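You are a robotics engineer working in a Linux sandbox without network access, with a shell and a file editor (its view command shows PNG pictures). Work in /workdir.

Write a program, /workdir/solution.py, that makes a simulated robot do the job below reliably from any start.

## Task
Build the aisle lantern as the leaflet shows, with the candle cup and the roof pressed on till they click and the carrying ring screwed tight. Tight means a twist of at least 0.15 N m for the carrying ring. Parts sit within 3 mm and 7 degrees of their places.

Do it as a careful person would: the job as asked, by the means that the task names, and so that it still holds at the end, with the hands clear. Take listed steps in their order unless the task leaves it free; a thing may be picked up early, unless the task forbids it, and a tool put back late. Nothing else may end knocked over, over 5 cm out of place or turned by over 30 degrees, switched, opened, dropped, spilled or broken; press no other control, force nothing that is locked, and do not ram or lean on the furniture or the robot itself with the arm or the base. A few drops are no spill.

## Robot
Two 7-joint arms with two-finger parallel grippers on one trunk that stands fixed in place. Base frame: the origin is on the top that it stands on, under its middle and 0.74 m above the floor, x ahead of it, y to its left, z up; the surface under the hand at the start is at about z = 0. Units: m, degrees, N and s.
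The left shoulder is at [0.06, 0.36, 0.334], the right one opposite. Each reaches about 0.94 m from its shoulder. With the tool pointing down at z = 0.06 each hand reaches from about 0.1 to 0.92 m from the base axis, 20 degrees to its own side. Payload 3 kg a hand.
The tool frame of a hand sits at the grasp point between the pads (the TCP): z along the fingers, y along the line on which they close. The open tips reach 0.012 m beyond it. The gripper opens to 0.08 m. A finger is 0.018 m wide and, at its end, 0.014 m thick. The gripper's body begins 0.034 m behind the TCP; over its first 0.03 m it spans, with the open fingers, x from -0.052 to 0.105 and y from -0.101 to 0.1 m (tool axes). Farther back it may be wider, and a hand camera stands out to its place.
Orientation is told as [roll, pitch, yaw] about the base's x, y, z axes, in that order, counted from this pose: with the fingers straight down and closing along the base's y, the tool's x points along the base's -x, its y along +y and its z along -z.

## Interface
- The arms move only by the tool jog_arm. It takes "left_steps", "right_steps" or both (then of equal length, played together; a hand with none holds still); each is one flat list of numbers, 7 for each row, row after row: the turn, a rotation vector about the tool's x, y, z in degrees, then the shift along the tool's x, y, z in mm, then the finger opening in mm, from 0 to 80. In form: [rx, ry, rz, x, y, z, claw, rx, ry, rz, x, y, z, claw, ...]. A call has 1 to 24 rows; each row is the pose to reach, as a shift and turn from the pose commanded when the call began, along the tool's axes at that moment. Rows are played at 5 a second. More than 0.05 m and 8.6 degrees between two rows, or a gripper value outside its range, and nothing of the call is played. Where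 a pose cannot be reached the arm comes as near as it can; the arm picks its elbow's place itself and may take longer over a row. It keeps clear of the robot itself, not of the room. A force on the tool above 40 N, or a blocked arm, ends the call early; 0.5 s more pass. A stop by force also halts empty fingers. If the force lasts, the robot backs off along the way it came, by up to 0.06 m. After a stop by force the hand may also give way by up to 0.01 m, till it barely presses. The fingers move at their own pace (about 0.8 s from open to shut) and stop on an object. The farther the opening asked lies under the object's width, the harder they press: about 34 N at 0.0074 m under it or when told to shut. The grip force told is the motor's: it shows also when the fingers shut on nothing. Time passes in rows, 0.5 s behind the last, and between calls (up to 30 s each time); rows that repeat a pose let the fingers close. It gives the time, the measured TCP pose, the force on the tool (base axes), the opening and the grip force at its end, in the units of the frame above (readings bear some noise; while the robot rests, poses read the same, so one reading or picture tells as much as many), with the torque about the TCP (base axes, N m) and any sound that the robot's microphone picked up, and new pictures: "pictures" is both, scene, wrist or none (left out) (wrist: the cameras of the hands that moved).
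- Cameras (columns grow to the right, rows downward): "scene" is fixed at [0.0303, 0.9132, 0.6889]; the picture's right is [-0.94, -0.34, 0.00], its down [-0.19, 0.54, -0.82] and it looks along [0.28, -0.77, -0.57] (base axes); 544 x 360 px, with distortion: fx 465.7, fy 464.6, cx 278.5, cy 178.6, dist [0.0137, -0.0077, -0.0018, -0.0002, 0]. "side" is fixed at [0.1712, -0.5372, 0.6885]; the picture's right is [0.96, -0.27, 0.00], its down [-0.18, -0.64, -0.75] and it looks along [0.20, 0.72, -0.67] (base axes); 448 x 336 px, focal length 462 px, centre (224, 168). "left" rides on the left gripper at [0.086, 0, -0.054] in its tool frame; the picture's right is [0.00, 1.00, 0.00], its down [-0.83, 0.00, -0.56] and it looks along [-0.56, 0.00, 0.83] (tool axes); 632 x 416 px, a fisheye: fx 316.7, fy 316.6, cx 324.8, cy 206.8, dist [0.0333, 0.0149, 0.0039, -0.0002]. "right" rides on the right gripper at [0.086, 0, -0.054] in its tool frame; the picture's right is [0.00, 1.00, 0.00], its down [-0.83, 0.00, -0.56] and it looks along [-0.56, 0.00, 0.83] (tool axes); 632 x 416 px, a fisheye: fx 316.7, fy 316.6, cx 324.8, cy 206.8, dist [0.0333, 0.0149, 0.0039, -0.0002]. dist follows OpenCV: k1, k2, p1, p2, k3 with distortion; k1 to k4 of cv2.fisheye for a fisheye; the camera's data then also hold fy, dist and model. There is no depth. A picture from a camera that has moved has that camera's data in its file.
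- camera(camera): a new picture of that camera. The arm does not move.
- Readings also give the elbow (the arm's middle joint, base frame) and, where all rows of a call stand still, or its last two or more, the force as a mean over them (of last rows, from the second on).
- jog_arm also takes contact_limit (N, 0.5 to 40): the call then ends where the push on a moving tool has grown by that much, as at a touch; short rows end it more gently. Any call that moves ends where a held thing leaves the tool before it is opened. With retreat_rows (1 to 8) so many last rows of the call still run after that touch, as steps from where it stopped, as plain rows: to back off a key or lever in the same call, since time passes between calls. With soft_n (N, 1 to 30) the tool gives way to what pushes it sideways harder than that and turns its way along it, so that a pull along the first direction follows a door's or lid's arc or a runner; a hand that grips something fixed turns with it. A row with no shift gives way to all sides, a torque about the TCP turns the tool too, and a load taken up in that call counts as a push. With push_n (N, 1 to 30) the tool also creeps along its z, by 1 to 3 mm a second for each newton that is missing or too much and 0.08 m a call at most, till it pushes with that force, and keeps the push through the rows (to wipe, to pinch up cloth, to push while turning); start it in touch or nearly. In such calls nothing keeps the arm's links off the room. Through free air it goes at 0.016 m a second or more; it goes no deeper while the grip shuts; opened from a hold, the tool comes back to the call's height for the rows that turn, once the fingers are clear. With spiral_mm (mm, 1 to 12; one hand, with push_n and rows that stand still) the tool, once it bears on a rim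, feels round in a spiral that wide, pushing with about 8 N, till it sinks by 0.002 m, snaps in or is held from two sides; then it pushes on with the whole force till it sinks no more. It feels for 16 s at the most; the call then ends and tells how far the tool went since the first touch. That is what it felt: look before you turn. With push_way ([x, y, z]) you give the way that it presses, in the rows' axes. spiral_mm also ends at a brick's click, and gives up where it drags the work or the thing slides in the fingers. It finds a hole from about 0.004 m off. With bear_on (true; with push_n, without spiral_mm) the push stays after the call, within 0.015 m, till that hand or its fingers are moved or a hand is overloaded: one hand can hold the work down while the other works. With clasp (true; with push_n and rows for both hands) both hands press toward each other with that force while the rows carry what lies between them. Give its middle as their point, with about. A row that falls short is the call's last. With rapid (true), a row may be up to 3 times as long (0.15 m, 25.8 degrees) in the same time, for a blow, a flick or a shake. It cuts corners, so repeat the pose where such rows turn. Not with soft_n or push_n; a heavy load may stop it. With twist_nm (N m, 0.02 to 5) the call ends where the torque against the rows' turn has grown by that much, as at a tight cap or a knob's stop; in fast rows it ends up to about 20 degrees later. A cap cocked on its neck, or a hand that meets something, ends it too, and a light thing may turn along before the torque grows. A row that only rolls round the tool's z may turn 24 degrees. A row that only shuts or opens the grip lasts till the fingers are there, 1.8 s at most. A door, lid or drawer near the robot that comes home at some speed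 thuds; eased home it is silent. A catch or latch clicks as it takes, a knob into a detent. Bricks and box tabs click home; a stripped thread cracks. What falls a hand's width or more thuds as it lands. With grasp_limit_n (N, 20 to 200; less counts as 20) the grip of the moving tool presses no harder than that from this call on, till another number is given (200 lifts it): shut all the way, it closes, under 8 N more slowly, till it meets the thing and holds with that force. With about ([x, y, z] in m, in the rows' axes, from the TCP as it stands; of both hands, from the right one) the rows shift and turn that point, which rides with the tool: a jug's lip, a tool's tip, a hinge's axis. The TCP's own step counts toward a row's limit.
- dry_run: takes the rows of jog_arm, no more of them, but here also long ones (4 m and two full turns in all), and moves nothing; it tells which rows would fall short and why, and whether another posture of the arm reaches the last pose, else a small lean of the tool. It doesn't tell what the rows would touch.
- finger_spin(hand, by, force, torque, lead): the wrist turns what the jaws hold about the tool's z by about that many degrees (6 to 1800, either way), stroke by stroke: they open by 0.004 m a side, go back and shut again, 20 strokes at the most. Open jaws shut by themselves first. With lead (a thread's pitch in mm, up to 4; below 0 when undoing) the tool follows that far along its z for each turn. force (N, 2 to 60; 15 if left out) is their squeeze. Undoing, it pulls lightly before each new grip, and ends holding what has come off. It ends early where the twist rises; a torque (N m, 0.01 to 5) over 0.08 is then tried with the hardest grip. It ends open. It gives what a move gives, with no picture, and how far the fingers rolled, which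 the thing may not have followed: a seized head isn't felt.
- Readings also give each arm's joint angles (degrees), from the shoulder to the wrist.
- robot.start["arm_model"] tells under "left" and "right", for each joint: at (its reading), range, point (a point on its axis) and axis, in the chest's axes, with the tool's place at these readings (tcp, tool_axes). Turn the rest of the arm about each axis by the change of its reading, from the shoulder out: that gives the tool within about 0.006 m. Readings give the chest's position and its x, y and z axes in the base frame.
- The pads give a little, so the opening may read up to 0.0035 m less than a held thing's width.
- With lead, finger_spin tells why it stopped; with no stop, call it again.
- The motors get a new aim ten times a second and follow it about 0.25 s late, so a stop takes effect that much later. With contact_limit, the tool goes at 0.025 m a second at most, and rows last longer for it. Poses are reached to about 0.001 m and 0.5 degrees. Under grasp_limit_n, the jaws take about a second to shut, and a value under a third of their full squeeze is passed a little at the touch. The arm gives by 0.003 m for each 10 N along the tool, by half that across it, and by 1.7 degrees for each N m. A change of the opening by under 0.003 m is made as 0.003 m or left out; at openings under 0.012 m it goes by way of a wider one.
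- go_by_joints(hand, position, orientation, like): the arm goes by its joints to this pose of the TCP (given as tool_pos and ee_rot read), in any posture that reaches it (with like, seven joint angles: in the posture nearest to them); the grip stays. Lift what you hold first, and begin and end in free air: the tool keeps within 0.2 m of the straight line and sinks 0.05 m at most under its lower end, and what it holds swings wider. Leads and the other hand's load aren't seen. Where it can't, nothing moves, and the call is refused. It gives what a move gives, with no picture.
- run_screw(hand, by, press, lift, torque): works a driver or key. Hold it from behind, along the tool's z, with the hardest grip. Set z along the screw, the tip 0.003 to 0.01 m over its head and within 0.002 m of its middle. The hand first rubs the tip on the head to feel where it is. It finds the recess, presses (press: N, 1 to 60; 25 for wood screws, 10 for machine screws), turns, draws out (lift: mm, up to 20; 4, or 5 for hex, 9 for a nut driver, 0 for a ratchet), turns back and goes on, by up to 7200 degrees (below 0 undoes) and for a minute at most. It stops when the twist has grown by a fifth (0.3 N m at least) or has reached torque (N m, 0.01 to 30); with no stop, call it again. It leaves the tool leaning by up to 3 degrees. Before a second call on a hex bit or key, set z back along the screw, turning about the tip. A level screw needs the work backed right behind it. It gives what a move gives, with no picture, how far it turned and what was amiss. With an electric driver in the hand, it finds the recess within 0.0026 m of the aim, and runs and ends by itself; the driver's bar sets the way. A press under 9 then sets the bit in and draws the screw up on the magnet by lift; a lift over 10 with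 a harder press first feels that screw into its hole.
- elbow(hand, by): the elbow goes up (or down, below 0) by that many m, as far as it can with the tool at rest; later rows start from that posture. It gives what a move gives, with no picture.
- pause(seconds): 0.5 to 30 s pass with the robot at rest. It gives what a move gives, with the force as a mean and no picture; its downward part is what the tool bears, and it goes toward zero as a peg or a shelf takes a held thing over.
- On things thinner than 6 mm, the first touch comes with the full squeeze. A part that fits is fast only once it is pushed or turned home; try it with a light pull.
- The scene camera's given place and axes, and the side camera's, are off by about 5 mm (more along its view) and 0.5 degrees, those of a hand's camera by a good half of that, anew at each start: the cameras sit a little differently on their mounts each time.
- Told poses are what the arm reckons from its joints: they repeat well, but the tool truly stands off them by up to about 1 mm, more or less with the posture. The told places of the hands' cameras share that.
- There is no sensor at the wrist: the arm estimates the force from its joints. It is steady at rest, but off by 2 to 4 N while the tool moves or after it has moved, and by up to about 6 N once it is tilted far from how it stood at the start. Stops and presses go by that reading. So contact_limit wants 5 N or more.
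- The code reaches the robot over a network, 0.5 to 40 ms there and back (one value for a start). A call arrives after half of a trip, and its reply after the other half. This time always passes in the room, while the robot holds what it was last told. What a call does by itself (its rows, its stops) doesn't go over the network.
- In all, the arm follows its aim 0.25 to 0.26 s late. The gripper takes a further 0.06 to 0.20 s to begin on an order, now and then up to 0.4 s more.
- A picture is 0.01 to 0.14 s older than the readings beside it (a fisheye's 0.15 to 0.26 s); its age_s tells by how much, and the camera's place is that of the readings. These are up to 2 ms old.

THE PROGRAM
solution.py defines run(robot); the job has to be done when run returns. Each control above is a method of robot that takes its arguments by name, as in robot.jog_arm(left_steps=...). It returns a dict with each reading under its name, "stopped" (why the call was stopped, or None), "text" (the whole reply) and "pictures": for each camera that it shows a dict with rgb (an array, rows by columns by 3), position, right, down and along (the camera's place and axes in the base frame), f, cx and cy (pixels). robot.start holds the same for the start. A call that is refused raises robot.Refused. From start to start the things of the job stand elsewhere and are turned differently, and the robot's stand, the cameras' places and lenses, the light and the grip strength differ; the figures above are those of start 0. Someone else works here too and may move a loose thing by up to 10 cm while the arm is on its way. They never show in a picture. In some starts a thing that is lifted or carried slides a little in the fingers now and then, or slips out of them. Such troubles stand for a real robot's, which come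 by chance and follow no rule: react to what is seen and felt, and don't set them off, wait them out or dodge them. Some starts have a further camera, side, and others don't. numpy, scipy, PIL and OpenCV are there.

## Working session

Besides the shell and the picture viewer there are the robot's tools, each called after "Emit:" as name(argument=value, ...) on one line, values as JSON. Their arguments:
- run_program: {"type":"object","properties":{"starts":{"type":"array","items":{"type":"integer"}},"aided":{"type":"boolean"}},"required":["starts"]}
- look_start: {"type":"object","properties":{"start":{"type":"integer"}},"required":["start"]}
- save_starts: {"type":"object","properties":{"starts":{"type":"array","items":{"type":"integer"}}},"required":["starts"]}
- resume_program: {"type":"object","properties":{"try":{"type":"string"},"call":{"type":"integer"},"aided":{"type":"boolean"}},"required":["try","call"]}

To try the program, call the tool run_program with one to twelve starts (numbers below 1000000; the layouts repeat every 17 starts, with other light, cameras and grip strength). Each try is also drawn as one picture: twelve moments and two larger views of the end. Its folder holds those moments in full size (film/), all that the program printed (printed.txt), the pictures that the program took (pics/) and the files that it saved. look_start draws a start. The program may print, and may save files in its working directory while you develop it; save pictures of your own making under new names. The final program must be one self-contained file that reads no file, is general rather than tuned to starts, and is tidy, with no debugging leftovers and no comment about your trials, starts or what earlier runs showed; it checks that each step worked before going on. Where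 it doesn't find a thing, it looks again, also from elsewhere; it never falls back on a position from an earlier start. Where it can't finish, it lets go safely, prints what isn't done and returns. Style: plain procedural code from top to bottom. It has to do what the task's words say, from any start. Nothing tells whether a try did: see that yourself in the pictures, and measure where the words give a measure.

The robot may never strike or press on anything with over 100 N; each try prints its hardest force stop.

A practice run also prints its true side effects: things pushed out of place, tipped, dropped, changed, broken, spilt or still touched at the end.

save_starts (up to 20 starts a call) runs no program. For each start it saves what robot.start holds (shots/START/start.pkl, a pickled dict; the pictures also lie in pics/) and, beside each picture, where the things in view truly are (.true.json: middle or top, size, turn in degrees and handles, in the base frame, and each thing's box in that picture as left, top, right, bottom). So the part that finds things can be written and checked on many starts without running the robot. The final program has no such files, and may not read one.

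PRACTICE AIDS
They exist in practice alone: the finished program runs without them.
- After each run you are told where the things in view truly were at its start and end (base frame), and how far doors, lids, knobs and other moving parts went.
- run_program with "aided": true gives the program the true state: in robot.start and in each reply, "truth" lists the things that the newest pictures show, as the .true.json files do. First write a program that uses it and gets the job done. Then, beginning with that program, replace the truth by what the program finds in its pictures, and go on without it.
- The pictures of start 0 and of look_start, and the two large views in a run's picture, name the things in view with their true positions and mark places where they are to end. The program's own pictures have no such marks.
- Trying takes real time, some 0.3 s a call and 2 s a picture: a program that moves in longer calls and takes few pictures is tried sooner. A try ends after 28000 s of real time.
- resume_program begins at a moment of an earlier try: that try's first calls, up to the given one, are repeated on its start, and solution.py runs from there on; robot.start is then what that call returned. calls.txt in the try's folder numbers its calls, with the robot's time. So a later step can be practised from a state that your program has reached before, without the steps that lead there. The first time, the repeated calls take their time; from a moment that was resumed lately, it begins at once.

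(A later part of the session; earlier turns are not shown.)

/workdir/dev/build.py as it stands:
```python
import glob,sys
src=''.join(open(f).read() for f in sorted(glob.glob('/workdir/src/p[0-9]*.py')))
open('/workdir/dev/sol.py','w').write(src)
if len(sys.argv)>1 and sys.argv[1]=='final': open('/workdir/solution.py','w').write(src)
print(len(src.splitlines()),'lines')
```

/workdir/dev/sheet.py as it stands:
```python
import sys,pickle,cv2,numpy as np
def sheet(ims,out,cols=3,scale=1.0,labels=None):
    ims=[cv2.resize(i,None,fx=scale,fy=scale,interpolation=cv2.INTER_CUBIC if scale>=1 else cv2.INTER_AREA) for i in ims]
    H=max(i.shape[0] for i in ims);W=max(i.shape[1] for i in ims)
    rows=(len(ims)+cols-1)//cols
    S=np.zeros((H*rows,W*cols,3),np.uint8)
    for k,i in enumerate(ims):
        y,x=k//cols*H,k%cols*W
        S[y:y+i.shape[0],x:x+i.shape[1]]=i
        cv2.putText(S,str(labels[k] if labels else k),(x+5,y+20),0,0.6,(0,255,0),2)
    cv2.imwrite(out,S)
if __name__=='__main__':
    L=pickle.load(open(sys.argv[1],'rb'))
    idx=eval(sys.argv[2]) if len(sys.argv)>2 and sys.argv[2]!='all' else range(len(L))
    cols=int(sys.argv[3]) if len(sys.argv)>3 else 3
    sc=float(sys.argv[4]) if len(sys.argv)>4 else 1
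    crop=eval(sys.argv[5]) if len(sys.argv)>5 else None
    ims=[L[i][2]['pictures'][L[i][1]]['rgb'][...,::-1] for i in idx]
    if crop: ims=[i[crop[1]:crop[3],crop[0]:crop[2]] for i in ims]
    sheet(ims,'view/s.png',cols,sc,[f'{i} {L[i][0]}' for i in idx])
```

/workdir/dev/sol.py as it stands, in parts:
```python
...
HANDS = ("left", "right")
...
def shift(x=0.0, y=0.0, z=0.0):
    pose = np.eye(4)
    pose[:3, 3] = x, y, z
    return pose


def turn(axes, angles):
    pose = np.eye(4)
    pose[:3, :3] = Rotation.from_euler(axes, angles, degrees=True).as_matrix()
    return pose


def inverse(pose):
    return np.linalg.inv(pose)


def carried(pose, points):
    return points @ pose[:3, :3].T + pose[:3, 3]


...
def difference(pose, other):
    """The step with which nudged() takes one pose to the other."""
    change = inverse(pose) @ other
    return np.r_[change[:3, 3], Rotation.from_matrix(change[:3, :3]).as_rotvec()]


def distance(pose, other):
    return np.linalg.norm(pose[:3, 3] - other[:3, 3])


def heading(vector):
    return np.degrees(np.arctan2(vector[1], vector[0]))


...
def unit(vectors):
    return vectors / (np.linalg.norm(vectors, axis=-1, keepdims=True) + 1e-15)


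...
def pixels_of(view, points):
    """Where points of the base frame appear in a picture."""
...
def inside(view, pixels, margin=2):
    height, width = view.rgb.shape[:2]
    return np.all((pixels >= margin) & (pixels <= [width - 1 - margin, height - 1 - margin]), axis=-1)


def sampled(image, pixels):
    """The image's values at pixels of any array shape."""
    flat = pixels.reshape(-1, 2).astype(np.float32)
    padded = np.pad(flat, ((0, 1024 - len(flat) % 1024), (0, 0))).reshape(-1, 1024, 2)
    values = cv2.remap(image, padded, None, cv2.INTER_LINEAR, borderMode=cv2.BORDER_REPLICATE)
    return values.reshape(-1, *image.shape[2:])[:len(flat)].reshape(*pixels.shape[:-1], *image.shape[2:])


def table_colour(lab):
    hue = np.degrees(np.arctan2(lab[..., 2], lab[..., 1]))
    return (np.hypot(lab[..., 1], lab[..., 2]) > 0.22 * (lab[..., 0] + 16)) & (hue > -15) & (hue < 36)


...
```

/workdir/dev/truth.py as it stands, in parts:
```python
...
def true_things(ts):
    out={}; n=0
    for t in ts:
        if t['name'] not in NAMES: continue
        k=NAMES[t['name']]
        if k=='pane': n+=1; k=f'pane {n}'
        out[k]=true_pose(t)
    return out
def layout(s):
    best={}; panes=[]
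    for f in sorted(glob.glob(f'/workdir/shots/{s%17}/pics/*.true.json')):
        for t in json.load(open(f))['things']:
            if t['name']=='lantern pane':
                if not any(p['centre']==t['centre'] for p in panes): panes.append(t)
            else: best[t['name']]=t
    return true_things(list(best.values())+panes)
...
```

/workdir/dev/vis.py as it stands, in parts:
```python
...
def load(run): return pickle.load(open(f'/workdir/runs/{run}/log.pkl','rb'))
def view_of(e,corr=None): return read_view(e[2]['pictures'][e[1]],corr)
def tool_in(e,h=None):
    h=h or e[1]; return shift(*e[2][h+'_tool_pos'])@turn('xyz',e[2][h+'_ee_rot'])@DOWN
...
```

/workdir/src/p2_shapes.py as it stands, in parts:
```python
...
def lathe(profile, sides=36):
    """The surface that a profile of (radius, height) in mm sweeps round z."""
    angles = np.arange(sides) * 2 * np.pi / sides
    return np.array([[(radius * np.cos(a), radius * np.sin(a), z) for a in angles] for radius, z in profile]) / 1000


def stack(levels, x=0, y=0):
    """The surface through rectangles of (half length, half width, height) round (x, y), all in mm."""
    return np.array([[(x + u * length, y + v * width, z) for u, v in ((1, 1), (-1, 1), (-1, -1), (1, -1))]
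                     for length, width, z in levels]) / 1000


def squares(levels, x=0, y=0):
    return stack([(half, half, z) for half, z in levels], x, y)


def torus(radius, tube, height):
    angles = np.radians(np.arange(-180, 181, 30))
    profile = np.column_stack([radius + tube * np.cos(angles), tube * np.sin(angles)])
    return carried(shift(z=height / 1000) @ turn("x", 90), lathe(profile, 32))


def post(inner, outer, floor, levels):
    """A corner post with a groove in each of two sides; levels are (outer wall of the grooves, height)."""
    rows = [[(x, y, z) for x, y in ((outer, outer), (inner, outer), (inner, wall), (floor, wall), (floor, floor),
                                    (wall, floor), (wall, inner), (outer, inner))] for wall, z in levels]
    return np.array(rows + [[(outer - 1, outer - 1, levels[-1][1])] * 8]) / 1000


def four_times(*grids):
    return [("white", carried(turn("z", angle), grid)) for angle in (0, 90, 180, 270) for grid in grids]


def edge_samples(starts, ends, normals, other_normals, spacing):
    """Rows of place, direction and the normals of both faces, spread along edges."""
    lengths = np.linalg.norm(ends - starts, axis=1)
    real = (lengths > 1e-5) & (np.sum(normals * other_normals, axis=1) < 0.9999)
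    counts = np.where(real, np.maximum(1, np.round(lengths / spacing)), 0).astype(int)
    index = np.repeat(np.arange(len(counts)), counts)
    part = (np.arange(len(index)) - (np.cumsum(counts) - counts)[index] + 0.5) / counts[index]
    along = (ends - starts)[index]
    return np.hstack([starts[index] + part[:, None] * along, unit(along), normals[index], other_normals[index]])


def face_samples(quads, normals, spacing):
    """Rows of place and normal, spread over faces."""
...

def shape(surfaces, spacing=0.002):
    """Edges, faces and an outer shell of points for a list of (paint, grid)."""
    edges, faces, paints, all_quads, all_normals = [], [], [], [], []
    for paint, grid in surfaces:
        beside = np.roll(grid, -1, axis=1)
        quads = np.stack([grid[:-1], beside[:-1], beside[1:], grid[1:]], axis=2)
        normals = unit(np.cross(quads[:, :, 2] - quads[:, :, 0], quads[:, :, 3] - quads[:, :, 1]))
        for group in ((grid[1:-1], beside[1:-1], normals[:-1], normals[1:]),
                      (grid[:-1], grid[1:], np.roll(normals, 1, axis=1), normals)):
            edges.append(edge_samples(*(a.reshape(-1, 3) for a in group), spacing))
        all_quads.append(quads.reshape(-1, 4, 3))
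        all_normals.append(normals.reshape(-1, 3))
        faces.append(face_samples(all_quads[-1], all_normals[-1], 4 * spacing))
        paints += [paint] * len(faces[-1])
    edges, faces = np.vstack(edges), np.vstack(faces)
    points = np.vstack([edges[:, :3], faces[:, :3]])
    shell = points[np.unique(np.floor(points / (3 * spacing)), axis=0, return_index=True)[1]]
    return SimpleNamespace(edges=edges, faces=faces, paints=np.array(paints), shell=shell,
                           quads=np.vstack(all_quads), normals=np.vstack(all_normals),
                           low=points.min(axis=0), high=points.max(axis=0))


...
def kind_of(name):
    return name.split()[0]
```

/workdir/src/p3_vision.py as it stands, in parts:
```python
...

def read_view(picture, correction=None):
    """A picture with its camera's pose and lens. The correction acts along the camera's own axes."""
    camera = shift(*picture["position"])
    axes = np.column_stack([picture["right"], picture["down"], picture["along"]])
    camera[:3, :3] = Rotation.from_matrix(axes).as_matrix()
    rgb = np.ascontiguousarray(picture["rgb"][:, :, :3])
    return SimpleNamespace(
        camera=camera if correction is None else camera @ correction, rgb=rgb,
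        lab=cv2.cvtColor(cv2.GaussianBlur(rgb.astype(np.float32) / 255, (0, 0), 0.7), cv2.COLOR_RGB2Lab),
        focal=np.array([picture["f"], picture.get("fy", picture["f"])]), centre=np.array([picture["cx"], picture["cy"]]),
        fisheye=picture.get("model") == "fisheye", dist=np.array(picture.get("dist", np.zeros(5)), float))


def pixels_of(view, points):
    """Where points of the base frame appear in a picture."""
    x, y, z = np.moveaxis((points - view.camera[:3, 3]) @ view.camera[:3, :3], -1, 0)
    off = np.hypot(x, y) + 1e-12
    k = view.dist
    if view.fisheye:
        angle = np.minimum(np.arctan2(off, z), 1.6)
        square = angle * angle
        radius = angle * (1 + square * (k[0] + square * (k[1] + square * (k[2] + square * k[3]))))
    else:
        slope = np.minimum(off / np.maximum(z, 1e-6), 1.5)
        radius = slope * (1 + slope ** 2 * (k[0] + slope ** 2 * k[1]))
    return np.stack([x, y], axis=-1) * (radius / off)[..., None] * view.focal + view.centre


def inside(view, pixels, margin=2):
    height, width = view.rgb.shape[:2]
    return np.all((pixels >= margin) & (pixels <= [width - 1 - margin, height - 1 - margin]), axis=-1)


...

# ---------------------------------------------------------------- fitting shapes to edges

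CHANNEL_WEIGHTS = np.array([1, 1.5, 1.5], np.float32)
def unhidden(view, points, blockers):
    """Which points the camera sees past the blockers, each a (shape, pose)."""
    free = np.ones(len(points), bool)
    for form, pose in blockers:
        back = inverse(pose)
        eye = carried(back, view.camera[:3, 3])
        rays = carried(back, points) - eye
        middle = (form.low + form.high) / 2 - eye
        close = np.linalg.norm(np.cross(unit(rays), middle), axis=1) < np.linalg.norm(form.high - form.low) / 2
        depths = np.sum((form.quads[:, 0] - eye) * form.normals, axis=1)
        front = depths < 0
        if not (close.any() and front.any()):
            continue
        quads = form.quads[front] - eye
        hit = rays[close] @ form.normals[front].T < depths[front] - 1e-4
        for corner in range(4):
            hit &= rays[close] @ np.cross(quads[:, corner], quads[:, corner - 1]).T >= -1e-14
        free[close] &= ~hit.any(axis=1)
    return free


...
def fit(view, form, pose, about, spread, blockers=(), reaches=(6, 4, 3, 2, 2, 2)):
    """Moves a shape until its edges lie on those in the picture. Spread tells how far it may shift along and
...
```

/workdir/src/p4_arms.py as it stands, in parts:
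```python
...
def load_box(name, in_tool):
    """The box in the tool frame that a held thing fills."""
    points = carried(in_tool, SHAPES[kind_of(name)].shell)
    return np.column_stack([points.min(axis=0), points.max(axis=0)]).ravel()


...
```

Emit:
run_program(starts=[9,10,11,12,13,14,15,16], aided=true)

```text
start 9: the program ran to its end; ended at 47 s after 30 calls; force stops 0; side effects: none; picture: runs/019_start9/film.png
truly, at the start (base frame, m): lantern frame middle [0.402, 0.195, 0.072], turned 60.0 degrees; votive candle middle [0.236, 0.281, 0.026], turned -180.0 degrees; lantern pane middle [0.247, 0.019, 0.07], turned 27.0 degrees; lantern pane middle [0.267, -0.021, 0.07], turned 27.0 degrees; lantern pane middle [0.291, -0.066, 0.07], turned 27.0 degrees; lantern pane middle [0.311, -0.106, 0.07], turned 27.0 degrees; chimney hood middle [0.194, 0.135, 0.006], turned 5.0 degrees; candle cup middle [0.169, 0.266, 0.024], turned -135.0 degrees; lantern roof middle [0.282, 0.447, 0.046], turned 0.0 degrees; carrying ring middle [0.413, -0.015, 0.01], turned -127.0 degrees; leaflet middle [0.551, 0.544, 0.133], turned -88.0 degrees; pane block middle [0.279, -0.043, 0.016], turned -63.0 degrees
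truly, at the end (base frame, m): lantern frame middle [0.402, 0.195, 0.072], turned 60.0 degrees; votive candle middle [0.236, 0.281, 0.026], turned -180.0 degrees; lantern pane middle [0.247, 0.019, 0.07], turned 27.0 degrees; lantern pane middle [0.267, -0.021, 0.07], turned 27.0 degrees; lantern pane middle [0.291, -0.066, 0.07], turned 27.0 degrees; lantern pane middle [0.311, -0.106, 0.07], turned 27.0 degrees; chimney hood middle [0.194, 0.135, 0.006], turned 5.0 degrees; candle cup middle [0.169, 0.266, 0.024], turned -135.0 degrees; lantern roof middle [0.282, 0.447, 0.046], turned 0.0 degrees; carrying ring middle [0.413, -0.015, 0.01], turned -127.0 degrees; pane block middle [0.279, -0.043, 0.016], turned -63.0 degrees
end 47.0

start 10: the program ran to its end; ended at 47 s after 30 calls; force stops 0; side effects: none; picture: runs/019_start10/film.png
truly, at the start (base frame, m): lantern frame middle [0.139, 0.122, 0.072], turned -131.0 degrees; votive candle middle [0.333, 0.433, 0.026], turned 28.0 degrees; lantern pane middle [0.372, -0.009, 0.07], turned -79.0 degrees; lantern pane middle [0.328, -0.017, 0.07], turned -79.0 degrees; lantern pane middle [0.278, -0.028, 0.07], turned -79.0 degrees; lantern pane middle [0.234, -0.036, 0.07], turned -79.0 degrees; chimney hood middle [0.366, 0.212, 0.006], turned 146.0 degrees; candle cup middle [0.467, 0.13, 0.024], turned -72.0 degrees; lantern roof middle [0.518, 0.392, 0.046], turned 36.0 degrees; carrying ring middle [0.125, -0.054, 0.01], turned -115.0 degrees; leaflet middle [0.685, 0.092, 0.133], turned -134.0 degrees; pane block middle [0.303, -0.023, 0.016], turned -169.0 degrees
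truly, at the end (base frame, m): lantern frame middle [0.139, 0.122, 0.072], turned -131.0 degrees; votive candle middle [0.333, 0.433, 0.026], turned 28.0 degrees; lantern pane middle [0.372, -0.009, 0.07], turned -79.0 degrees; lantern pane middle [0.328, -0.017, 0.07], turned -79.0 degrees; lantern pane middle [0.278, -0.028, 0.07], turned -79.0 degrees; lantern pane middle [0.234, -0.036, 0.07], turned -79.0 degrees; chimney hood middle [0.366, 0.212, 0.006], turned 146.0 degrees; candle cup middle [0.467, 0.13, 0.024], turned -72.0 degrees; lantern roof middle [0.518, 0.392, 0.046], turned 36.0 degrees; carrying ring middle [0.125, -0.054, 0.01], turned -115.0 degrees; pane block middle [0.303, -0.023, 0.016], turned -169.0 degrees
end 46.7

start 11: the program ran to its end; ended at 47 s after 31 calls; force stops 0; side effects: none; picture: runs/019_start11/film.png
truly, at the start (base frame, m): lantern frame middle [0.215, 0.013, 0.072], turned 88.0 degrees; votive candle middle [0.402, 0.111, 0.026], turned -75.0 degrees; lantern pane middle [0.447, -0.031, 0.07], turned -2.0 degrees; lantern pane middle [0.445, -0.075, 0.07], turned -2.0 degrees; lantern pane middle [0.443, -0.127, 0.07], turned -2.0 degrees; lantern pane middle [0.441, -0.171, 0.07], turned -2.0 degrees; chimney hood middle [0.477, -0.264, 0.006], turned 172.0 degrees; candle cup middle [0.223, 0.193, 0.024], turned -180.0 degrees; lantern roof middle [0.375, 0.33, 0.046], turned 127.0 degrees; carrying ring middle [0.334, -0.077, 0.01], turned 26.0 degrees; leaflet middle [0.609, 0.356, 0.133], turned -87.0 degrees; pane block middle [0.444, -0.101, 0.016], turned -92.0 degrees
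truly, at the end (base frame, m): lantern frame middle [0.215, 0.013, 0.072], turned 88.0 degrees; votive candle middle [0.402, 0.111, 0.026], turned -75.0 degrees; lantern pane middle [0.447, -0.031, 0.07], turned -2.0 degrees; lantern pane middle [0.445, -0.075, 0.07], turned -2.0 degrees; lantern pane middle [0.443, -0.127, 0.07], turned -2.0 degrees; lantern pane middle [0.441, -0.171, 0.07], turned -2.0 degrees; chimney hood middle [0.477, -0.264, 0.006], turned 172.0 degrees; candle cup middle [0.223, 0.193, 0.024], turned -180.0 degrees; lantern roof middle [0.375, 0.33, 0.046], turned 127.0 degrees; carrying ring middle [0.334, -0.077, 0.01], turned 26.0 degrees; pane block middle [0.444, -0.101, 0.016], turned -92.0 degrees
end 46.9

start 12: the program ran to its end; ended at 47 s after 30 calls; force stops 0; side effects: none; picture: runs/019_start12/film.png
truly, at the start (base frame, m): lantern frame middle [0.332, 0.133, 0.072], turned -9.0 degrees; votive candle middle [0.209, 0.204, 0.026], turned 94.0 degrees; lantern pane middle [0.305, 0.006, 0.07], turned -1.0 degrees; lantern pane middle [0.304, -0.038, 0.07], turned -1.0 degrees; lantern pane middle [0.303, -0.089, 0.07], turned -1.0 degrees; lantern pane middle [0.302, -0.134, 0.07], turned -1.0 degrees; chimney hood middle [0.48, 0.199, 0.006], turned -50.0 degrees; candle cup middle [0.214, 0.307, 0.024], turned 98.0 degrees; lantern roof middle [0.398, 0.35, 0.046], turned 145.0 degrees; carrying ring middle [0.145, 0.119, 0.01], turned 70.0 degrees; leaflet middle [0.651, 0.334, 0.133], turned -89.0 degrees; pane block middle [0.303, -0.064, 0.016], turned -91.0 degrees
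truly, at the end (base frame, m): lantern frame middle [0.332, 0.133, 0.072], turned -9.0 degrees; votive candle middle [0.209, 0.204, 0.026], turned 94.0 degrees; lantern pane middle [0.305, 0.006, 0.07], turned -1.0 degrees; lantern pane middle [0.304, -0.038, 0.07], turned -1.0 degrees; lantern pane middle [0.303, -0.089, 0.07], turned -1.0 degrees; lantern pane middle [0.302, -0.134, 0.07], turned -1.0 degrees; chimney hood middle [0.48, 0.199, 0.006], turned -50.0 degrees; candle cup middle [0.214, 0.307, 0.024], turned 98.0 degrees; lantern roof middle [0.398, 0.35, 0.046], turned 145.0 degrees; carrying ring middle [0.145, 0.119, 0.01], turned 70.0 degrees; pane block middle [0.303, -0.064, 0.016], turned -91.0 degrees
  [posture off] right [ 30. -15.   0.  45.   0. 150.  34.] [-7.  0.  3. -0.  2.  0. -2.]
end 46.8

start 13: the program ran to its end; ended at 47 s after 30 calls; force stops 0; side effects: none; picture: runs/019_start13/film.png
truly, at the start (base frame, m): lantern frame middle [0.181, 0.104, 0.072], turned 61.0 degrees; votive candle middle [0.358, 0.43, 0.026], turned -78.0 degrees; lantern pane middle [0.344, -0.021, 0.07], turned 21.0 degrees; lantern pane middle [0.36, -0.063, 0.07], turned 21.0 degrees; lantern pane middle [0.379, -0.111, 0.07], turned 21.0 degrees; lantern pane middle [0.395, -0.152, 0.07], turned 21.0 degrees; chimney hood middle [0.346, 0.211, 0.006], turned -119.0 degrees; candle cup middle [0.45, 0.266, 0.024], turned 114.0 degrees; lantern roof middle [0.235, 0.466, 0.046], turned 10.0 degrees; carrying ring middle [0.224, -0.077, 0.01], turned -130.0 degrees; leaflet middle [0.611, 0.491, 0.133], turned -94.0 degrees; pane block middle [0.37, -0.087, 0.016], turned -69.0 degrees
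truly, at the end (base frame, m): lantern frame middle [0.181, 0.104, 0.072], turned 61.0 degrees; votive candle middle [0.358, 0.43, 0.026], turned -78.0 degrees; lantern pane middle [0.344, -0.021, 0.07], turned 21.0 degrees; lantern pane middle [0.36, -0.063, 0.07], turned 21.0 degrees; lantern pane middle [0.379, -0.111, 0.07], turned 21.0 degrees; lantern pane middle [0.395, -0.152, 0.07], turned 21.0 degrees; chimney hood middle [0.346, 0.211, 0.006], turned -119.0 degrees; candle cup middle [0.45, 0.266, 0.024], turned 114.0 degrees; lantern roof middle [0.235, 0.466, 0.046], turned 10.0 degrees; carrying ring middle [0.224, -0.077, 0.01], turned -130.0 degrees; pane block middle [0.37, -0.087, 0.016], turned -69.0 degrees
end 46.7

start 14: the program ran to its end; ended at 49 s after 32 calls; force stops 0; side effects: none; picture: runs/019_start14/film.png
truly, at the start (base frame, m): lantern frame middle [0.354, 0.166, 0.072], turned 40.0 degrees; votive candle middle [0.318, 0.339, 0.026], turned 69.0 degrees; lantern pane middle [0.233, 0.03, 0.07], turned -36.0 degrees; lantern pane middle [0.207, -0.005, 0.07], turned -36.0 degrees; lantern pane middle [0.176, -0.047, 0.07], turned -36.0 degrees; lantern pane middle [0.15, -0.083, 0.07], turned -36.0 degrees; chimney hood middle [0.426, -0.067, 0.006], turned -49.0 degrees; candle cup middle [0.505, 0.134, 0.024], turned 4.0 degrees; lantern roof middle [0.52, 0.347, 0.046], turned -15.0 degrees; carrying ring middle [0.136, 0.074, 0.01], turned 63.0 degrees; leaflet middle [0.701, 0.105, 0.133], turned -138.0 degrees
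truly, at the end (base frame, m): lantern frame middle [0.354, 0.166, 0.072], turned 40.0 degrees; votive candle middle [0.318, 0.339, 0.026], turned 69.0 degrees; lantern pane middle [0.233, 0.03, 0.07], turned -36.0 degrees; lantern pane middle [0.207, -0.005, 0.07], turned -36.0 degrees; lantern pane middle [0.176, -0.047, 0.07], turned -36.0 degrees; lantern pane middle [0.15, -0.083, 0.07], turned -36.0 degrees; chimney hood middle [0.426, -0.067, 0.006], turned -49.0 degrees; candle cup middle [0.505, 0.134, 0.024], turned 4.0 degrees; lantern roof middle [0.52, 0.347, 0.046], turned -15.0 degrees; carrying ring middle [0.136, 0.074, 0.01], turned 63.0 degrees; pane block middle [0.191, -0.026, 0.016], turned -126.0 degrees
end 49.1

start 15: the program ran to its end; ended at 49 s after 31 calls; force stops 0; side effects: none; picture: runs/019_start15/film.png
truly, at the start (base frame, m): lantern frame middle [0.228, 0.106, 0.072], turned -159.0 degrees; votive candle middle [0.159, 0.243, 0.026], turned -155.0 degrees; lantern pane middle [0.386, 0.097, 0.07], turned 2.0 degrees; lantern pane middle [0.388, 0.053, 0.07], turned 2.0 degrees; lantern pane middle [0.391, 0.001, 0.07], turned 2.0 degrees; lantern pane middle [0.393, -0.043, 0.07], turned 2.0 degrees; chimney hood middle [0.381, -0.217, 0.006], turned 179.0 degrees; candle cup middle [0.29, 0.31, 0.024], turned -50.0 degrees; lantern roof middle [0.26, 0.488, 0.046], turned 19.0 degrees; carrying ring middle [0.467, -0.16, 0.01], turned 95.0 degrees; leaflet middle [0.636, 0.463, 0.133], turned -87.0 degrees; pane block middle [0.389, 0.027, 0.016], turned -88.0 degrees
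truly, at the end (base frame, m): lantern frame middle [0.228, 0.106, 0.072], turned -159.0 degrees; votive candle middle [0.159, 0.243, 0.026], turned -155.0 degrees; lantern pane middle [0.386, 0.097, 0.07], turned 2.0 degrees; lantern pane middle [0.388, 0.053, 0.07], turned 2.0 degrees; lantern pane middle [0.391, 0.001, 0.07], turned 2.0 degrees; lantern pane middle [0.393, -0.043, 0.07], turned 2.0 degrees; chimney hood middle [0.381, -0.217, 0.006], turned 179.0 degrees; candle cup middle [0.29, 0.31, 0.024], turned -50.0 degrees; lantern roof middle [0.26, 0.488, 0.046], turned 19.0 degrees; carrying ring middle [0.467, -0.16, 0.01], turned 95.0 degrees; pane block middle [0.389, 0.027, 0.016], turned -88.0 degrees
end 49.0

start 16: the program ran to its end; ended at 48 s after 31 calls; force stops 0; side effects: none; picture: runs/019_start16/film.png
truly, at the start (base frame, m): lantern frame middle [0.188, 0.159, 0.072], turned -74.0 degrees; votive candle middle [0.355, 0.361, 0.026], turned 22.0 degrees; lantern pane middle [0.315, -0.085, 0.07], turned -61.0 degrees; lantern pane middle [0.276, -0.106, 0.07], turned -61.0 degrees; lantern pane middle [0.23, -0.131, 0.07], turned -61.0 degrees; lantern pane middle [0.191, -0.152, 0.07], turned -61.0 degrees; chimney hood middle [0.288, 0.319, 0.006], turned 94.0 degrees; candle cup middle [0.338, 0.115, 0.024], turned -36.0 degrees; lantern roof middle [0.552, 0.359, 0.046], turned -137.0 degrees; carrying ring middle [0.115, -0.038, 0.01], turned 179.0 degrees; leaflet middle [0.708, 0.212, 0.133], turned -135.0 degrees; pane block middle [0.253, -0.119, 0.016], turned -151.0 degrees
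truly, at the end (base frame, m): lantern frame middle [0.188, 0.159, 0.072], turned -74.0 degrees; votive candle middle [0.355, 0.361, 0.026], turned 22.0 degrees; lantern pane middle [0.315, -0.085, 0.07], turned -61.0 degrees; lantern pane middle [0.276, -0.106, 0.07], turned -61.0 degrees; lantern pane middle [0.23, -0.131, 0.07], turned -61.0 degrees; lantern pane middle [0.191, -0.152, 0.07], turned -61.0 degrees; chimney hood middle [0.288, 0.319, 0.006], turned 94.0 degrees; candle cup middle [0.338, 0.115, 0.024], turned -36.0 degrees; lantern roof middle [0.552, 0.359, 0.046], turned -137.0 degrees; carrying ring middle [0.115, -0.038, 0.01], turned 179.0 degrees; pane block middle [0.253, -0.119, 0.016], turned -151.0 degrees
end 48.1
```

```bash
cd /workdir/dev && cat >> vis.py <<'E'
def survey_log(s): return load(f'018_start{s}' if s<9 else f'019_start{s}')
def survey_truth(L):
    best={}; panes=[]
    for e in L:
        for t in e[2]['truth']:
            if t['name']=='lantern pane':
                if not any(p['centre']==t['centre'] for p in panes): panes.append(t)
            else: best[t['name']]=t
    return true_things(list(best.values())+panes)
E
python3 - <<'E'
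from vis import *
lay={s:survey_truth(survey_log(s)) for s in range(17)}
pickle.dump(lay,open('layouts.pkl','wb')); print({s:len(l) for s,l in lay.items()})
L=survey_log(6)
sheet([e[2]['pictures'][e[1]]['rgb'][...,::-1] for e in L],'../view/s.png',4,0.62)
# colours
for k,paint in (('frame','white'),('roof','white'),('cup','brass'),('hood','brass'),('ring','brass'),('block','wood'),('pane 1','brass'),('candle','pink')):
    out=[]
    for s in range(17):
        for e in survey_log(s):
            v=view_of(e); f=SHAPES[kind_of(k)]; P=lay[s][k]
            if distance(P,v.camera)>0.6: continue
            F=f.faces[f.paints==paint]; pts=carried(P,F[:,:3]); n=F[:,3:]@P[:3,:3].T
            ok=(np.sum(unit(pts-v.camera[:3,3])*n,1)<-0.4); px=pixels_of(v,pts); ok&=inside(v,px,20)&(px[:,1]<280)
            if k=='candle': ok&=n[:,2]>0.5
            if ok.sum()<10: continue
            lab=sampled(v.lab,px[ok]); m=np.median(lab,0)
            t=v.lab[table_colour(v.lab)]; tm=np.median(t,0)
            out.append([m[0],np.hypot(m[1],m[2])/(m[0]+16),heading(m[1:]),tm[0],np.hypot(tm[1],tm[2])/(tm[0]+16),heading(tm[1:])])
    out=np.array(out); print(k,len(out)); print(np.percentile(out,[1,10,50,90,99],axis=0).round(2).T[:3 if k!='candle' else 6])
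E
```

```text
{0: 12, 1: 12, 2: 12, 3: 12, 4: 12, 5: 12, 6: 12, 7: 12, 8: 12, 9: 12, 10: 11, 11: 12, 12: 12, 13: 12, 14: 11, 15: 12, 16: 12}
frame 104
[[ 54.91  64.69  76.05  90.06  99.33]
 [  0.02   0.04   0.09   0.13   0.2 ]
 [ 64.56  74.21  82.94  97.64 137.63]]
roof 63
[[ 77.47  82.49  88.86  95.04  99.62]
 [  0.01   0.02   0.06   0.09   0.11]
 [ 73.8   77.43  85.45 103.62 123.18]]
cup 76
[[ 37.4   43.31  52.89  89.14  97.78]
 [  0.02   0.34   0.49   0.56   0.61]
 [ 59.6   65.6   70.49  84.57 128.01]]
hood 71
[[ 54.15  58.39  70.53  83.21  89.88]
 [  0.13   0.26   0.51   0.57   0.59]
 [ 71.4   74.56  80.53  91.1  100.17]]
ring 83
[[34.52 39.83 50.12 64.85 74.58]
 [ 0.24  0.33  0.41  0.48  0.51]
 [43.83 58.38 63.44 73.21 77.73]]
block 101
[[42.34 47.7  60.28 69.08 73.11]
 [ 0.11  0.16  0.31  0.4   0.44]
 [65.1  67.89 73.74 82.51 93.4 ]]
pane 1 93
[[34.77 41.01 49.6  63.02 77.48]
 [ 0.2   0.28  0.37  0.45  0.56]
 [29.28 48.75 59.75 72.41 82.19]]
candle 64
[[51.5  61.1  74.29 85.91 90.97]
 [ 0.08  0.1   0.24  0.36  0.39]
 [12.51 17.19 24.23 33.58 38.48]
 [37.62 40.19 44.26 48.54 53.98]
 [ 0.34  0.36  0.41  0.46  0.47]
 [19.14 20.94 23.38 28.27 30.25]]
```

View /workdir/view/s.png

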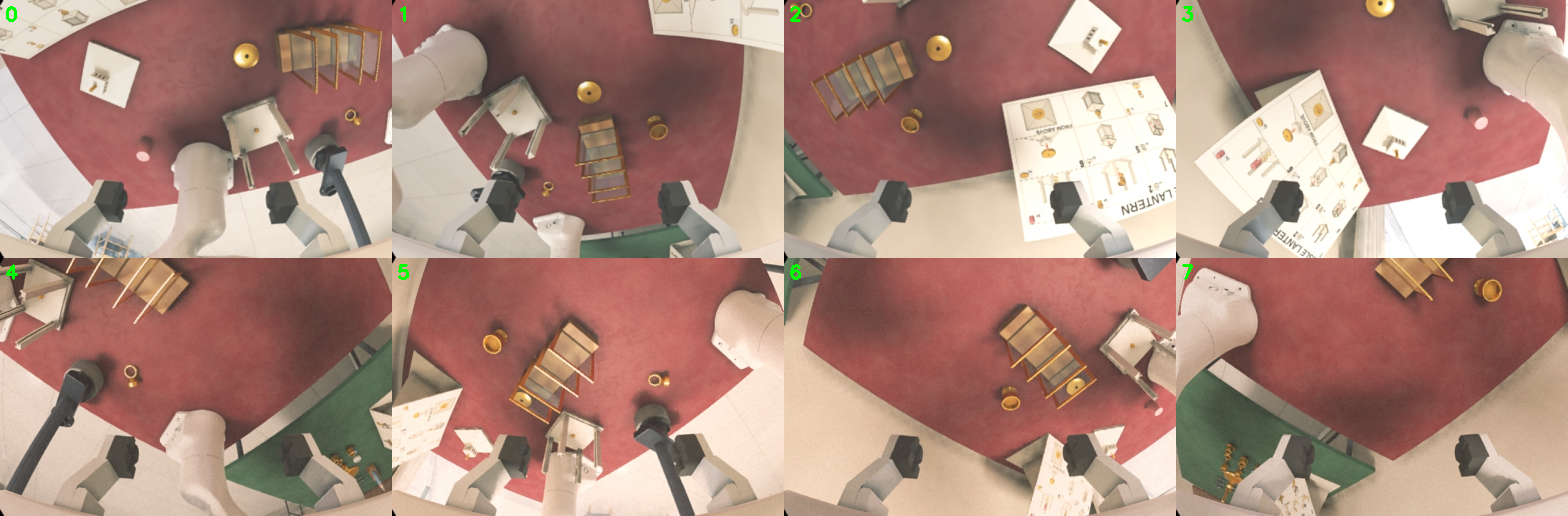

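```bash
cd /workdir && python3 - <<'E'
s=open('src/p2_shapes.py').read()
a=s.index('def four_times'); b=s.index('def edge_samples')
s=s[:a]+'''def copies(angles, *grids):
    return [carried(turn("z", angle), grid) for angle in angles for grid in grids]


'''+s[b:]
a=s.index('def shape(')
s=s[:a]+'''def shape(colour, *grids, spacing=0.002):
    """Samples of the edges and faces of some surfaces, and a thinned shell of points for collision checks."""
    edges, all_quads, all_normals = [], [], []
    for grid in grids:
        beside = np.roll(grid, -1, axis=1)
        quads = np.stack([grid[:-1], beside[:-1], beside[1:], grid[1:]], axis=2)
        normals = unit(np.cross(quads[:, :, 2] - quads[:, :, 0], quads[:, :, 3] - quads[:, :, 1]))
        for group in ((grid[1:-1], beside[1:-1], normals[:-1], normals[1:]),
                      (grid[:-1], grid[1:], np.roll(normals, 1, axis=1), normals)):
            edges.append(edge_samples(*(a.reshape(-1, 3) for a in group), spacing))
        all_quads.append(quads.reshape(-1, 4, 3))
        all_normals.append(normals.reshape(-1, 3))
    edges, quads, normals = np.vstack(edges), np.vstack(all_quads), np.vstack(all_normals)
    faces = face_samples(quads, normals, 4 * spacing)
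    points = np.vstack([edges[:, :3], faces[:, :3]])
    return SimpleNamespace(colour=colour, edges=edges, faces=thinned(faces, 3 * spacing), quads=quads, normals=normals,
                           shell=thinned(points, 3 * spacing), low=points.min(axis=0), high=points.max(axis=0))


def thinned(rows, spacing):
    return rows[np.unique(np.floor(rows[:, :3] / spacing), axis=0, return_index=True)[1]]


def hand_shape(width):
    """The fingers and the gripper's body, a little larger than they are, in the tool frame."""
    finger = np.vstack([stack([(length, (outer - inner) / 2, z)], y=width * 500 + (outer + inner) / 2)
                        for length, inner, outer, z in ((13, 12, 36, -40), (12, 14, 30, -22), (10, 7, 17, -7.5),
                                                        (10, -0.5, 17, -7), (10, -0.5, 15.5, 11), (0, 7, 7, 11))])
    return shape("grey", *copies((0, 180), finger), stack([(25, 104, -70), (25, 104, -32), (0, 0, -32)]), spacing=0.01)


def finger_marks(width):
    """The edges of the finger pads that the hand's camera sees sharply, as a shape without faces."""
    lines = np.array([[(9, 1.5, 9.4), (9, 7.5, 9.4)], [(9, 9.3, -5), (9, 9.3, 7.5)], [(9, 14.3, -5), (9, 14.3, 7.5)],
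                      [(-8, 7.8, -6.2), (7, 7.8, -6.2)], [(-7.3, 1.5, -6.2), (-7.3, 7, -6.2)]]) / 1000
    lines = np.vstack([(lines + [0, width / 2, 0]) * [1, side, 1] for side in (1, -1)])
    normals = [np.tile(normal, (len(lines), 1)) for normal in ((1.0, 0, 0), (0, 0, -1.0))]
    return SimpleNamespace(edges=edge_samples(lines[:, 0], lines[:, 1], *normals, 0.0005), quads=np.zeros((0, 4, 3)))


QUARTERS = (0, 90, 180, 270)
SHAPES = {
    "leaflet": shape("white", stack([(210, 96.5, 0), (210, 1, 265), (0, 0, 265)]), spacing=0.004),
    "frame": shape("white", squares([(0, 0), (67.2, 0), (67.2, 8.4), (61.8, 8.4), (61.8, 18), (0, 18)]),
                   lathe([(5.4, 18), (5.4, 25), (0, 25)], 16),
                   *copies(QUARTERS, post(45, 59.1, 49.05, [(54, 18), (54, 137.7), (56, 142)]),
                           squares([(2.55, 18), (2.55, 137.7), (1.9, 142), (0, 142)], 47.4, 47.4))),
    "roof": shape("white", squares([(0, 0), (63.25, 0), (63.25, 11.2), (17.8, 49.7), (17.8, 68), (0, 68)]),
                  lathe([(3.9, 68), (3.9, 91.2), (0, 91.2)], 16)),
    "block": shape("yellow", stack([(0, 0, 0), (96, 40, 0), (96, 40, 31.7), (0, 0, 31.7)])),
    "hood": shape("yellow", lathe([(4.5, 0), (27.15, 0), (27.15, 9), (15.8, 12.1), (4.5, 12.1), (4.5, 0)])),
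    "cup": shape("yellow", lathe([(0, 0), (19.05, 0), (19.05, 3), (6.65, 15.8), (6.65, 20), (22.25, 29), (22.25, 47.5),
                                  (18.3, 47.5), (18.3, 33), (0, 33)])),
    "ring": shape("yellow", lathe([(0, 10), (4.8, 10), (4.8, 0), (13.8, 0), (13.8, 11.3), (4.5, 21), (0, 21)]),
                  torus(14.9, 2.55, 36.1)),
    "candle": shape("pink", lathe([(0, 0), (18, 0), (18, 49.2), (0, 49.2)])),
    "pane": shape("yellow", carried(shift(z=0.0615) @ turn("x", 90), stack(
        [(41.5, 54.5, -1.5), (48.5, 61.5, -1.5), (48.5, 61.5, 1.5), (41.5, 54.5, 1.5), (41.5, 54.5, -1.5)]))),
}
# The candle's side has the colour of the table, so only its top tells where it is.
SHAPES["candle"].faces = SHAPES["candle"].faces[SHAPES["candle"].faces[:, 5] > 0.5]
# After how many degrees round the vertical a thing on the table looks the same again; the others are round.
PERIODS = {"leaflet": 180, "frame": 90, "roof": 90, "block": 180, "pane": 180, "ring": 360}
RING_LYING = shift(z=0.017) @ turn("x", 107) @ np.eye(4)


def kind_of(name):
    return name.split()[0]


def shape_of(name):
    return SHAPES[kind_of(name)]
'''
s=s.replace(' @ turn("x", 107) @ np.eye(4)',' @ turn("x", 107)')
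open('src/p2_shapes.py','w').write(s)

s=open('src/p3_vision.py').read()
a=s.index('def read_view'); b=s.index('def pixels_of')
s=s[:a]+'''def read_view(picture):
    """A picture with its camera's pose and lens."""
    camera = shift(*picture["position"])
    axes = np.column_stack([picture["right"], picture["down"], picture["along"]])
    camera[:3, :3] = Rotation.from_matrix(axes).as_matrix()
    rgb = cv2.GaussianBlur(picture["rgb"][:, :, :3].astype(np.float32) / 255, (0, 0), 0.7)
    return SimpleNamespace(
        camera=camera, lab=cv2.cvtColor(rgb, cv2.COLOR_RGB2Lab), centre=np.array([picture["cx"], picture["cy"]]),
        focal=np.array([picture["f"], picture.get("fy", picture["f"])]), fisheye=picture.get("model") == "fisheye",
        dist=np.array(picture.get("dist", np.zeros(5)), float))


'''+s[b:]
s=s.replace('view.rgb.shape','view.lab.shape')
s=s.replace('''    for form, pose in blockers:
        back = inverse(pose)''','''    for form, pose in blockers:
        if len(form.quads) == 0:
            continue
        back = inverse(pose)''')
s=s.replace('''# ---------------------------------------------------------------- fitting shapes to edges
''','''# ---------------------------------------------------------------- finding things by colour


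def ramp(values, low, high):
    return np.clip((values - low) / (high - low), 0, 1)


def colour_maps(view, blockers):
    """For each colour a picture of two channels: how much a pixel has that colour, and whether it counts."""
    light, red, yellow = np.moveaxis(view.lab, 2, 0)
    chroma, hue = np.hypot(red, yellow) / (light + 16), np.degrees(np.arctan2(yellow, red))
    table = table_colour(view.lab)
    paler = (light + 16) / (np.median(light[table]) + 16 if table.any() else 60)
    counts = np.pad(np.ones(np.subtract(light.shape, 2), np.float32), 1)
    for form, pose in blockers:
        rims = np.linspace(form.quads, np.roll(form.quads, -1, axis=1), 8, axis=2).reshape(-1, 32, 3)
        for rim in pixels_of(view, carried(pose, rims)):
            cv2.fillPoly(counts, [rim.astype(np.int32)], 0)
    maps = {"white": ramp(chroma, 0.26, 0.16) * ramp(light, 25, 40),
            "yellow": ramp(hue, 36, 50) * ramp(hue, 125, 110) * ramp(chroma, 0.1, 0.24),
            "pink": ramp(paler, 1, 1.5) * ramp(red - 0.8 * np.abs(yellow), -2, 2)}
    return {colour: np.dstack([values * counts, counts]).astype(np.float32) for colour, values in maps.items()}


def spread_out(rows, count):
    return rows[np.random.default_rng(0).permutation(len(rows))[:count]]


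def likeness(views, form, poses, count=200):
    """For each pose, how much more of the thing's colour lies on its faces than just beyond its outline."""
    faces, edges = spread_out(form.faces, count // 2), spread_out(form.edges, count)
    halo = edges[:, :3] + 0.005 * unit(edges[:, 6:9] + edges[:, 9:])
    sums = np.zeros((2, len(poses), 3))
    for view in views:
        rays = view.camera[:3, 3] - poses[:, :3, 3]
        eyes = np.einsum("na,nab->nb", rays, poses[:, :3, :3])
        front, first, second = (eyes @ rows[:, k:k + 3].T > np.sum(rows[:, :3] * rows[:, k:k + 3], axis=1)
                                for rows, k in ((faces, 3), (edges, 6), (edges, 9)))
        for total, points, shown in zip(sums, (faces[:, :3], halo), (front, first != second)):
            placed = points @ poses[:, :3, :3].transpose(0, 2, 1) + poses[:, None, :3, 3]
            values = np.einsum("nk,nkc->nc", shown, sampled(view.maps[form.colour], pixels_of(view, placed)))
            total[:, :2] += values * unit(rays)[:, 2:] ** 4
            total[:, 2] += shown.sum(axis=1) * unit(rays)[:, 2] ** 4 / len(views)
    within, beyond = (sums[:, :, 0] + [[0], [0.1]] * sums[:, :, 2]) / (sums[:, :, 1] + 0.1 * sums[:, :, 2] + 1e-9)
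    return within - beyond


def search(views, form, rest, places, angles, taken=()):
    """The likeliest pose of a thing that lies like `rest`, moved to one of the places and turned by one of the
    angles, and its likeness. It is not sought within the circles (x, y, radius) that other things take."""
    for x, y, radius in taken:
        places = places[np.hypot(places[:, 0] - x, places[:, 1] - y) > radius]
    middle = carried(rest, (form.low + form.high) / 2)
    turns = np.array([turn("z", angle) @ shift(-middle[0], -middle[1]) @ rest for angle in angles])
    poses = np.repeat(turns[None], len(places), axis=0)
    poses[:, :, :2, 3] += places[:, None]
    poses = poses.reshape(-1, 4, 4)
    for count, keep in ((24, 1500), (200, 1)):
        poses = poses[np.argsort(-likeness(views, form, poses, count))[:keep]]
    best = poses[0]
    for step in (0.004, 0.002, 0.002, 0.001):
        centre = shift(*carried(best, (form.low + form.high) / 2))
        poses = np.array([centre @ shift(x, y) @ turn("z", angle) @ inverse(centre) @ best
                          for x, y in itertools.product((-step, 0, step), repeat=2)
                          for angle in np.arange(-2, 3) * step * 700])
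        scores = likeness(views, form, poses, 600)
        best = poses[np.argmax(scores)]
    return best, scores.max()


def grid_of(middle, reach, step):
    offsets = [np.arange(-half, half + step / 2, step) for half in np.broadcast_to(reach, 2)]
    return np.dstack(np.meshgrid(*offsets)).reshape(-1, 2) + middle


# ---------------------------------------------------------------- fitting shapes to edges
''')
open('src/p3_vision.py','w').write(s)
s=open('src/p4_arms.py').read()
s=s.replace('SHAPES[kind_of(name)]','shape_of(name)')
open('src/p4_arms.py','w').write(s)
E
python3 dev/build.py; cd dev; sed -i 's/def view_of(e,corr=None): return read_view(e\[2\]\[.pictures.\]\[e\[1\]\],corr)/def view_of(e):\n    v=read_view(e[2]["pictures"][e[1]]); v.rgb=e[2]["pictures"][e[1]]["rgb"]; return v/' vis.py
cat > search_test.py <<'E'
from vis import *
import time,sys
lay=pickle.load(open('layouts.pkl','rb'))
def mount0(L,h):
    e=[e for e in L if e[1]==h][0]; return inverse(tool_in(e))@view_of(e).camera
def finger_fit(v,tool,w):
    cam=v.camera
    p,m=fit(v,finger_marks(w),tool,cam,[.003,.003,.007,.005,.005,.005],reaches=(24,16,10,6,4,3,2,2,2))
    return inverse(p)@cam,m
def views_of(L):
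    V=[]
    for h in HANDS:
        M=mount0(L,h); vs=[]
        for e in L:
            if e[1]==h: v=view_of(e); v.tool=tool_in(e); v.hand=h; v.camera=v.tool@M; vs.append(v)
        fits=[finger_fit(v,v.tool,0.08) for v in vs]
        D=np.array([difference(M,f[0]) for f in fits]); print('  ',h,(D.mean(0)[:3]*1000).round(1),np.degrees(D.mean(0)[3:]).round(2),'sd',(np.std([(f[0]@inverse(M))[:3,3] for f in fits],0)*1000).round(2),np.round([f[1] for f in fits],2))
        M=max(fits,key=lambda f:f[1])[0]
        for v in vs: v.camera=v.tool@M; v.maps=colour_maps(v,[(hand_shape(0.08),v.tool)])
        V+=vs
    return V
if __name__=='__main__':
  for s in eval(sys.argv[1]):
    print(s); V=views_of(survey_log(s)); T={**layout(s),**lay[s]}; taken=[]; out=''
    for k in ('leaflet','frame','roof','block','hood','cup','ring','candle'):
        f=SHAPES[k]; t=time.time(); size=(f.high-f.low)[:2].min(); rest=RING_LYING if k=='ring' else np.eye(4)
        P,sc=search(V,f,rest,grid_of((0.38,0.05),(0.38,0.6),max(size/7,0.008)),np.arange(0,PERIODS.get(k,1),30 if k=='ring' else 15),taken)
        mid=carried(P,(f.low+f.high)/2); taken+=[(*carried(P,np.array([x,0,0]))[:2],size/2) for x in np.linspace(-1,1,5)*(f.high[0]-size/2)] if k!='ring' else [(*mid[:2],0.02)]
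        d=difference(T[k],P); per=PERIODS.get(k,1); yaw=(heading(P[:3,0])-heading(T[k][:3,0])+per/2)%per-per/2
        out+=f' {k} {sc:.2f} {distance(P,T[k])*1000:.0f}mm {yaw:.0f}° {time.time()-t:.1f}s|'
    print(out)
E
python3 search_test.py "[0,6,10]"
```

```text
766 lines
0
   left [-0.3 -0.9  1.4] [-0.01 -0.07 -0.13] sd [0.03 0.01 0.02] [0.54 0.54 0.56 0.55]
   right [ 0.3 -0.7 -1.5] [ 0.05 -0.04 -0.13] sd [0.01 0.03 0.01] [0.85 0.86 0.92 0.92]
 leaflet 0.42 290mm -61° 1.8s| frame 0.38 306mm -15° 1.5s| roof 0.25 983mm -9° 1.6s| block 0.60 1mm 0° 5.0s| hood 0.60 1mm 0° 1.5s| cup 0.13 265mm -0° 1.3s| ring 0.39 2mm -3° 9.5s| candle 0.69 4mm 0° 1.2s|
6
   left [2.8 0.9 1. ] [-0.03  0.05 -0.04] sd [0.06 0.   0.01] [0.87 0.85 0.85 0.89]
   right [-2.2  1.4 -2.2] [-0.03 -0.03 -0.11] sd [0.04 0.02 0.05] [0.54 0.56 0.58 0.57]
 leaflet 0.33 77mm -47° 1.9s| frame 0.34 388mm 38° 1.6s| roof 0.26 1033mm 35° 1.7s| block 0.33 59mm -89° 5.4s| hood 0.54 1mm 0° 1.4s| cup 0.10 409mm 0° 1.4s| ring 0.13 426mm -47° 11.2s| candle 0.78 1mm 0° 1.3s|
10
   left [ 0.1  0.  -7.1] [ 0.   -0.03 -0.07] sd [3.22 1.01 1.72] [0.86 0.32 0.49 0.9 ]
   right [0.8 0.4 3.9] [-0.    0.17  0.1 ] sd [0.01 0.02 0.01] [0.84 0.91 0.83 0.85]
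 leaflet 0.39 70mm -46° 1.6s| frame 0.32 474mm 0° 1.6s| roof 0.32 52mm 0° 1.7s| block 0.55 39mm 0° 5.0s| hood 0.52 1mm 0° 1.5s| cup 0.26 1mm -0° 1.4s| ring 0.49 5mm -10° 9.3s| candle 0.87 1mm -0° 1.2s|
```

```bash
cd /workdir/dev && python3 - <<'E'
import re
s=open('search_test.py').read()
s=s.replace('''    p,m=fit(v,finger_marks(w),tool,cam,[.003,.003,.007,.005,.005,.005],reaches=(24,16,10,6,4,3,2,2,2))
    return inverse(p)@cam,m''','''    marks=finger_marks(w)
    starts=[cam@shift(*o)@inverse(cam)@tool for o in itertools.product((-.0025,0,.0025),(-.0025,0,.0025),(-.01,-.005,0,.005,.01))]
    p,m=max((fit(v,marks,t,cam,[.01,.01,.01,.005,.005,.005],reaches=(6,4,3,2)) for t in starts),key=lambda f:f[1])
    return inverse(p)@cam,m''').replace('for v in vs]\n        D','for v in vs[:2]]\n        D')
open('search_test.py','w').write(s)
E
python3 - <<'E'
from search_test import *
for s in (0,6):
    V=views_of(survey_log(s)); T={**layout(s),**lay[s]}
    for k in ('leaflet','frame','roof','block','hood','cup','ring','candle'):
        print(k,likeness(V,SHAPES[k],T[k][None],600).round(2),[float(likeness([v],SHAPES[k],T[k][None],600)[0].round(2)) for v in V])
ims=[]
for v in V[:2]+V[5:7]: ims.append((np.dstack([v.maps[c][...,0] for c in('white','yellow','pink')])*200+(1-v.maps['pink'][...,1:])*50).astype(np.uint8))
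sheet(ims,'../view/s.png',4,0.62)
E
```

```text
   left [-2.7  0.9  5.2] [-0.04  0.    0.05] sd [0.04 0.   0.01] [0.87 0.9 ]
   right [ 0.4 -0.7 -1.5] [ 0.05 -0.08 -0.11] sd [0.01 0.   0.  ] [0.85 0.86]
leaflet [0.4] [0.04, 0.24, 0.2, 0.16, -1.0, 0.19, -0.1, -0.39]
frame [0.22] [0.2, 0.17, -0.22, -0.02, 0.1, 0.17, 0.14, -1.0]
roof [0.59] [0.44, -0.12, 0.35, 0.51, -1.0, 0.57, 0.66, -1.0]
block [0.62] [0.27, 0.09, 0.32, -1.0, 0.56, 0.46, 0.62, 0.57]
hood [0.63] [-1.0, 0.48, 0.5, -1.0, -1.0, 0.49, 0.52, 0.56]
cup [0.22] [-0.05, 0.17, 0.16, 0.03, -1.0, 0.06, 0.11, 0.06]
ring [0.47] [0.39, 0.23, 0.43, -1.0, 0.32, 0.36, 0.4, -1.0]
candle [0.83] [0.64, 0.66, 0.71, 0.75, -1.0, 0.52, 0.72, -1.0]
   left [3. 1. 1.] [ 0.01 -0.01 -0.01] sd [0.06 0.   0.01] [0.87 0.85]
   right [-2.3  1.4 -2.2] [-0.01  0.02 -0.13] sd [0.04 0.01 0.01] [0.55 0.56]
leaflet [0.36] [0.11, 0.08, 0.22, 0.01, -1.0, 0.04, -0.11, -0.99]
frame [0.18] [0.15, 0.18, -0.48, 0.01, 0.01, 0.01, 0.05, -1.0]
roof [0.6] [0.47, -1.0, 0.47, 0.54, -1.0, 0.6, 0.21, -1.0]
block [0.41] [0.51, 0.28, 0.29, -1.0, 0.4, 0.1, 0.08, 0.34]
hood [0.51] [0.51, 0.45, 0.47, 0.29, -1.0, 0.12, 0.14, -1.0]
cup [0.17] [-1.0, 0.15, 0.12, -1.0, -1.0, 0.05, 0.14, 0.01]
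ring [0.34] [0.38, 0.35, 0.38, -1.0, 0.26, 0.09, -1.0, -1.0]
candle [0.77] [0.73, -0.36, -1.0, 0.68, -1.0, -0.06, 0.37, -1.0]
```

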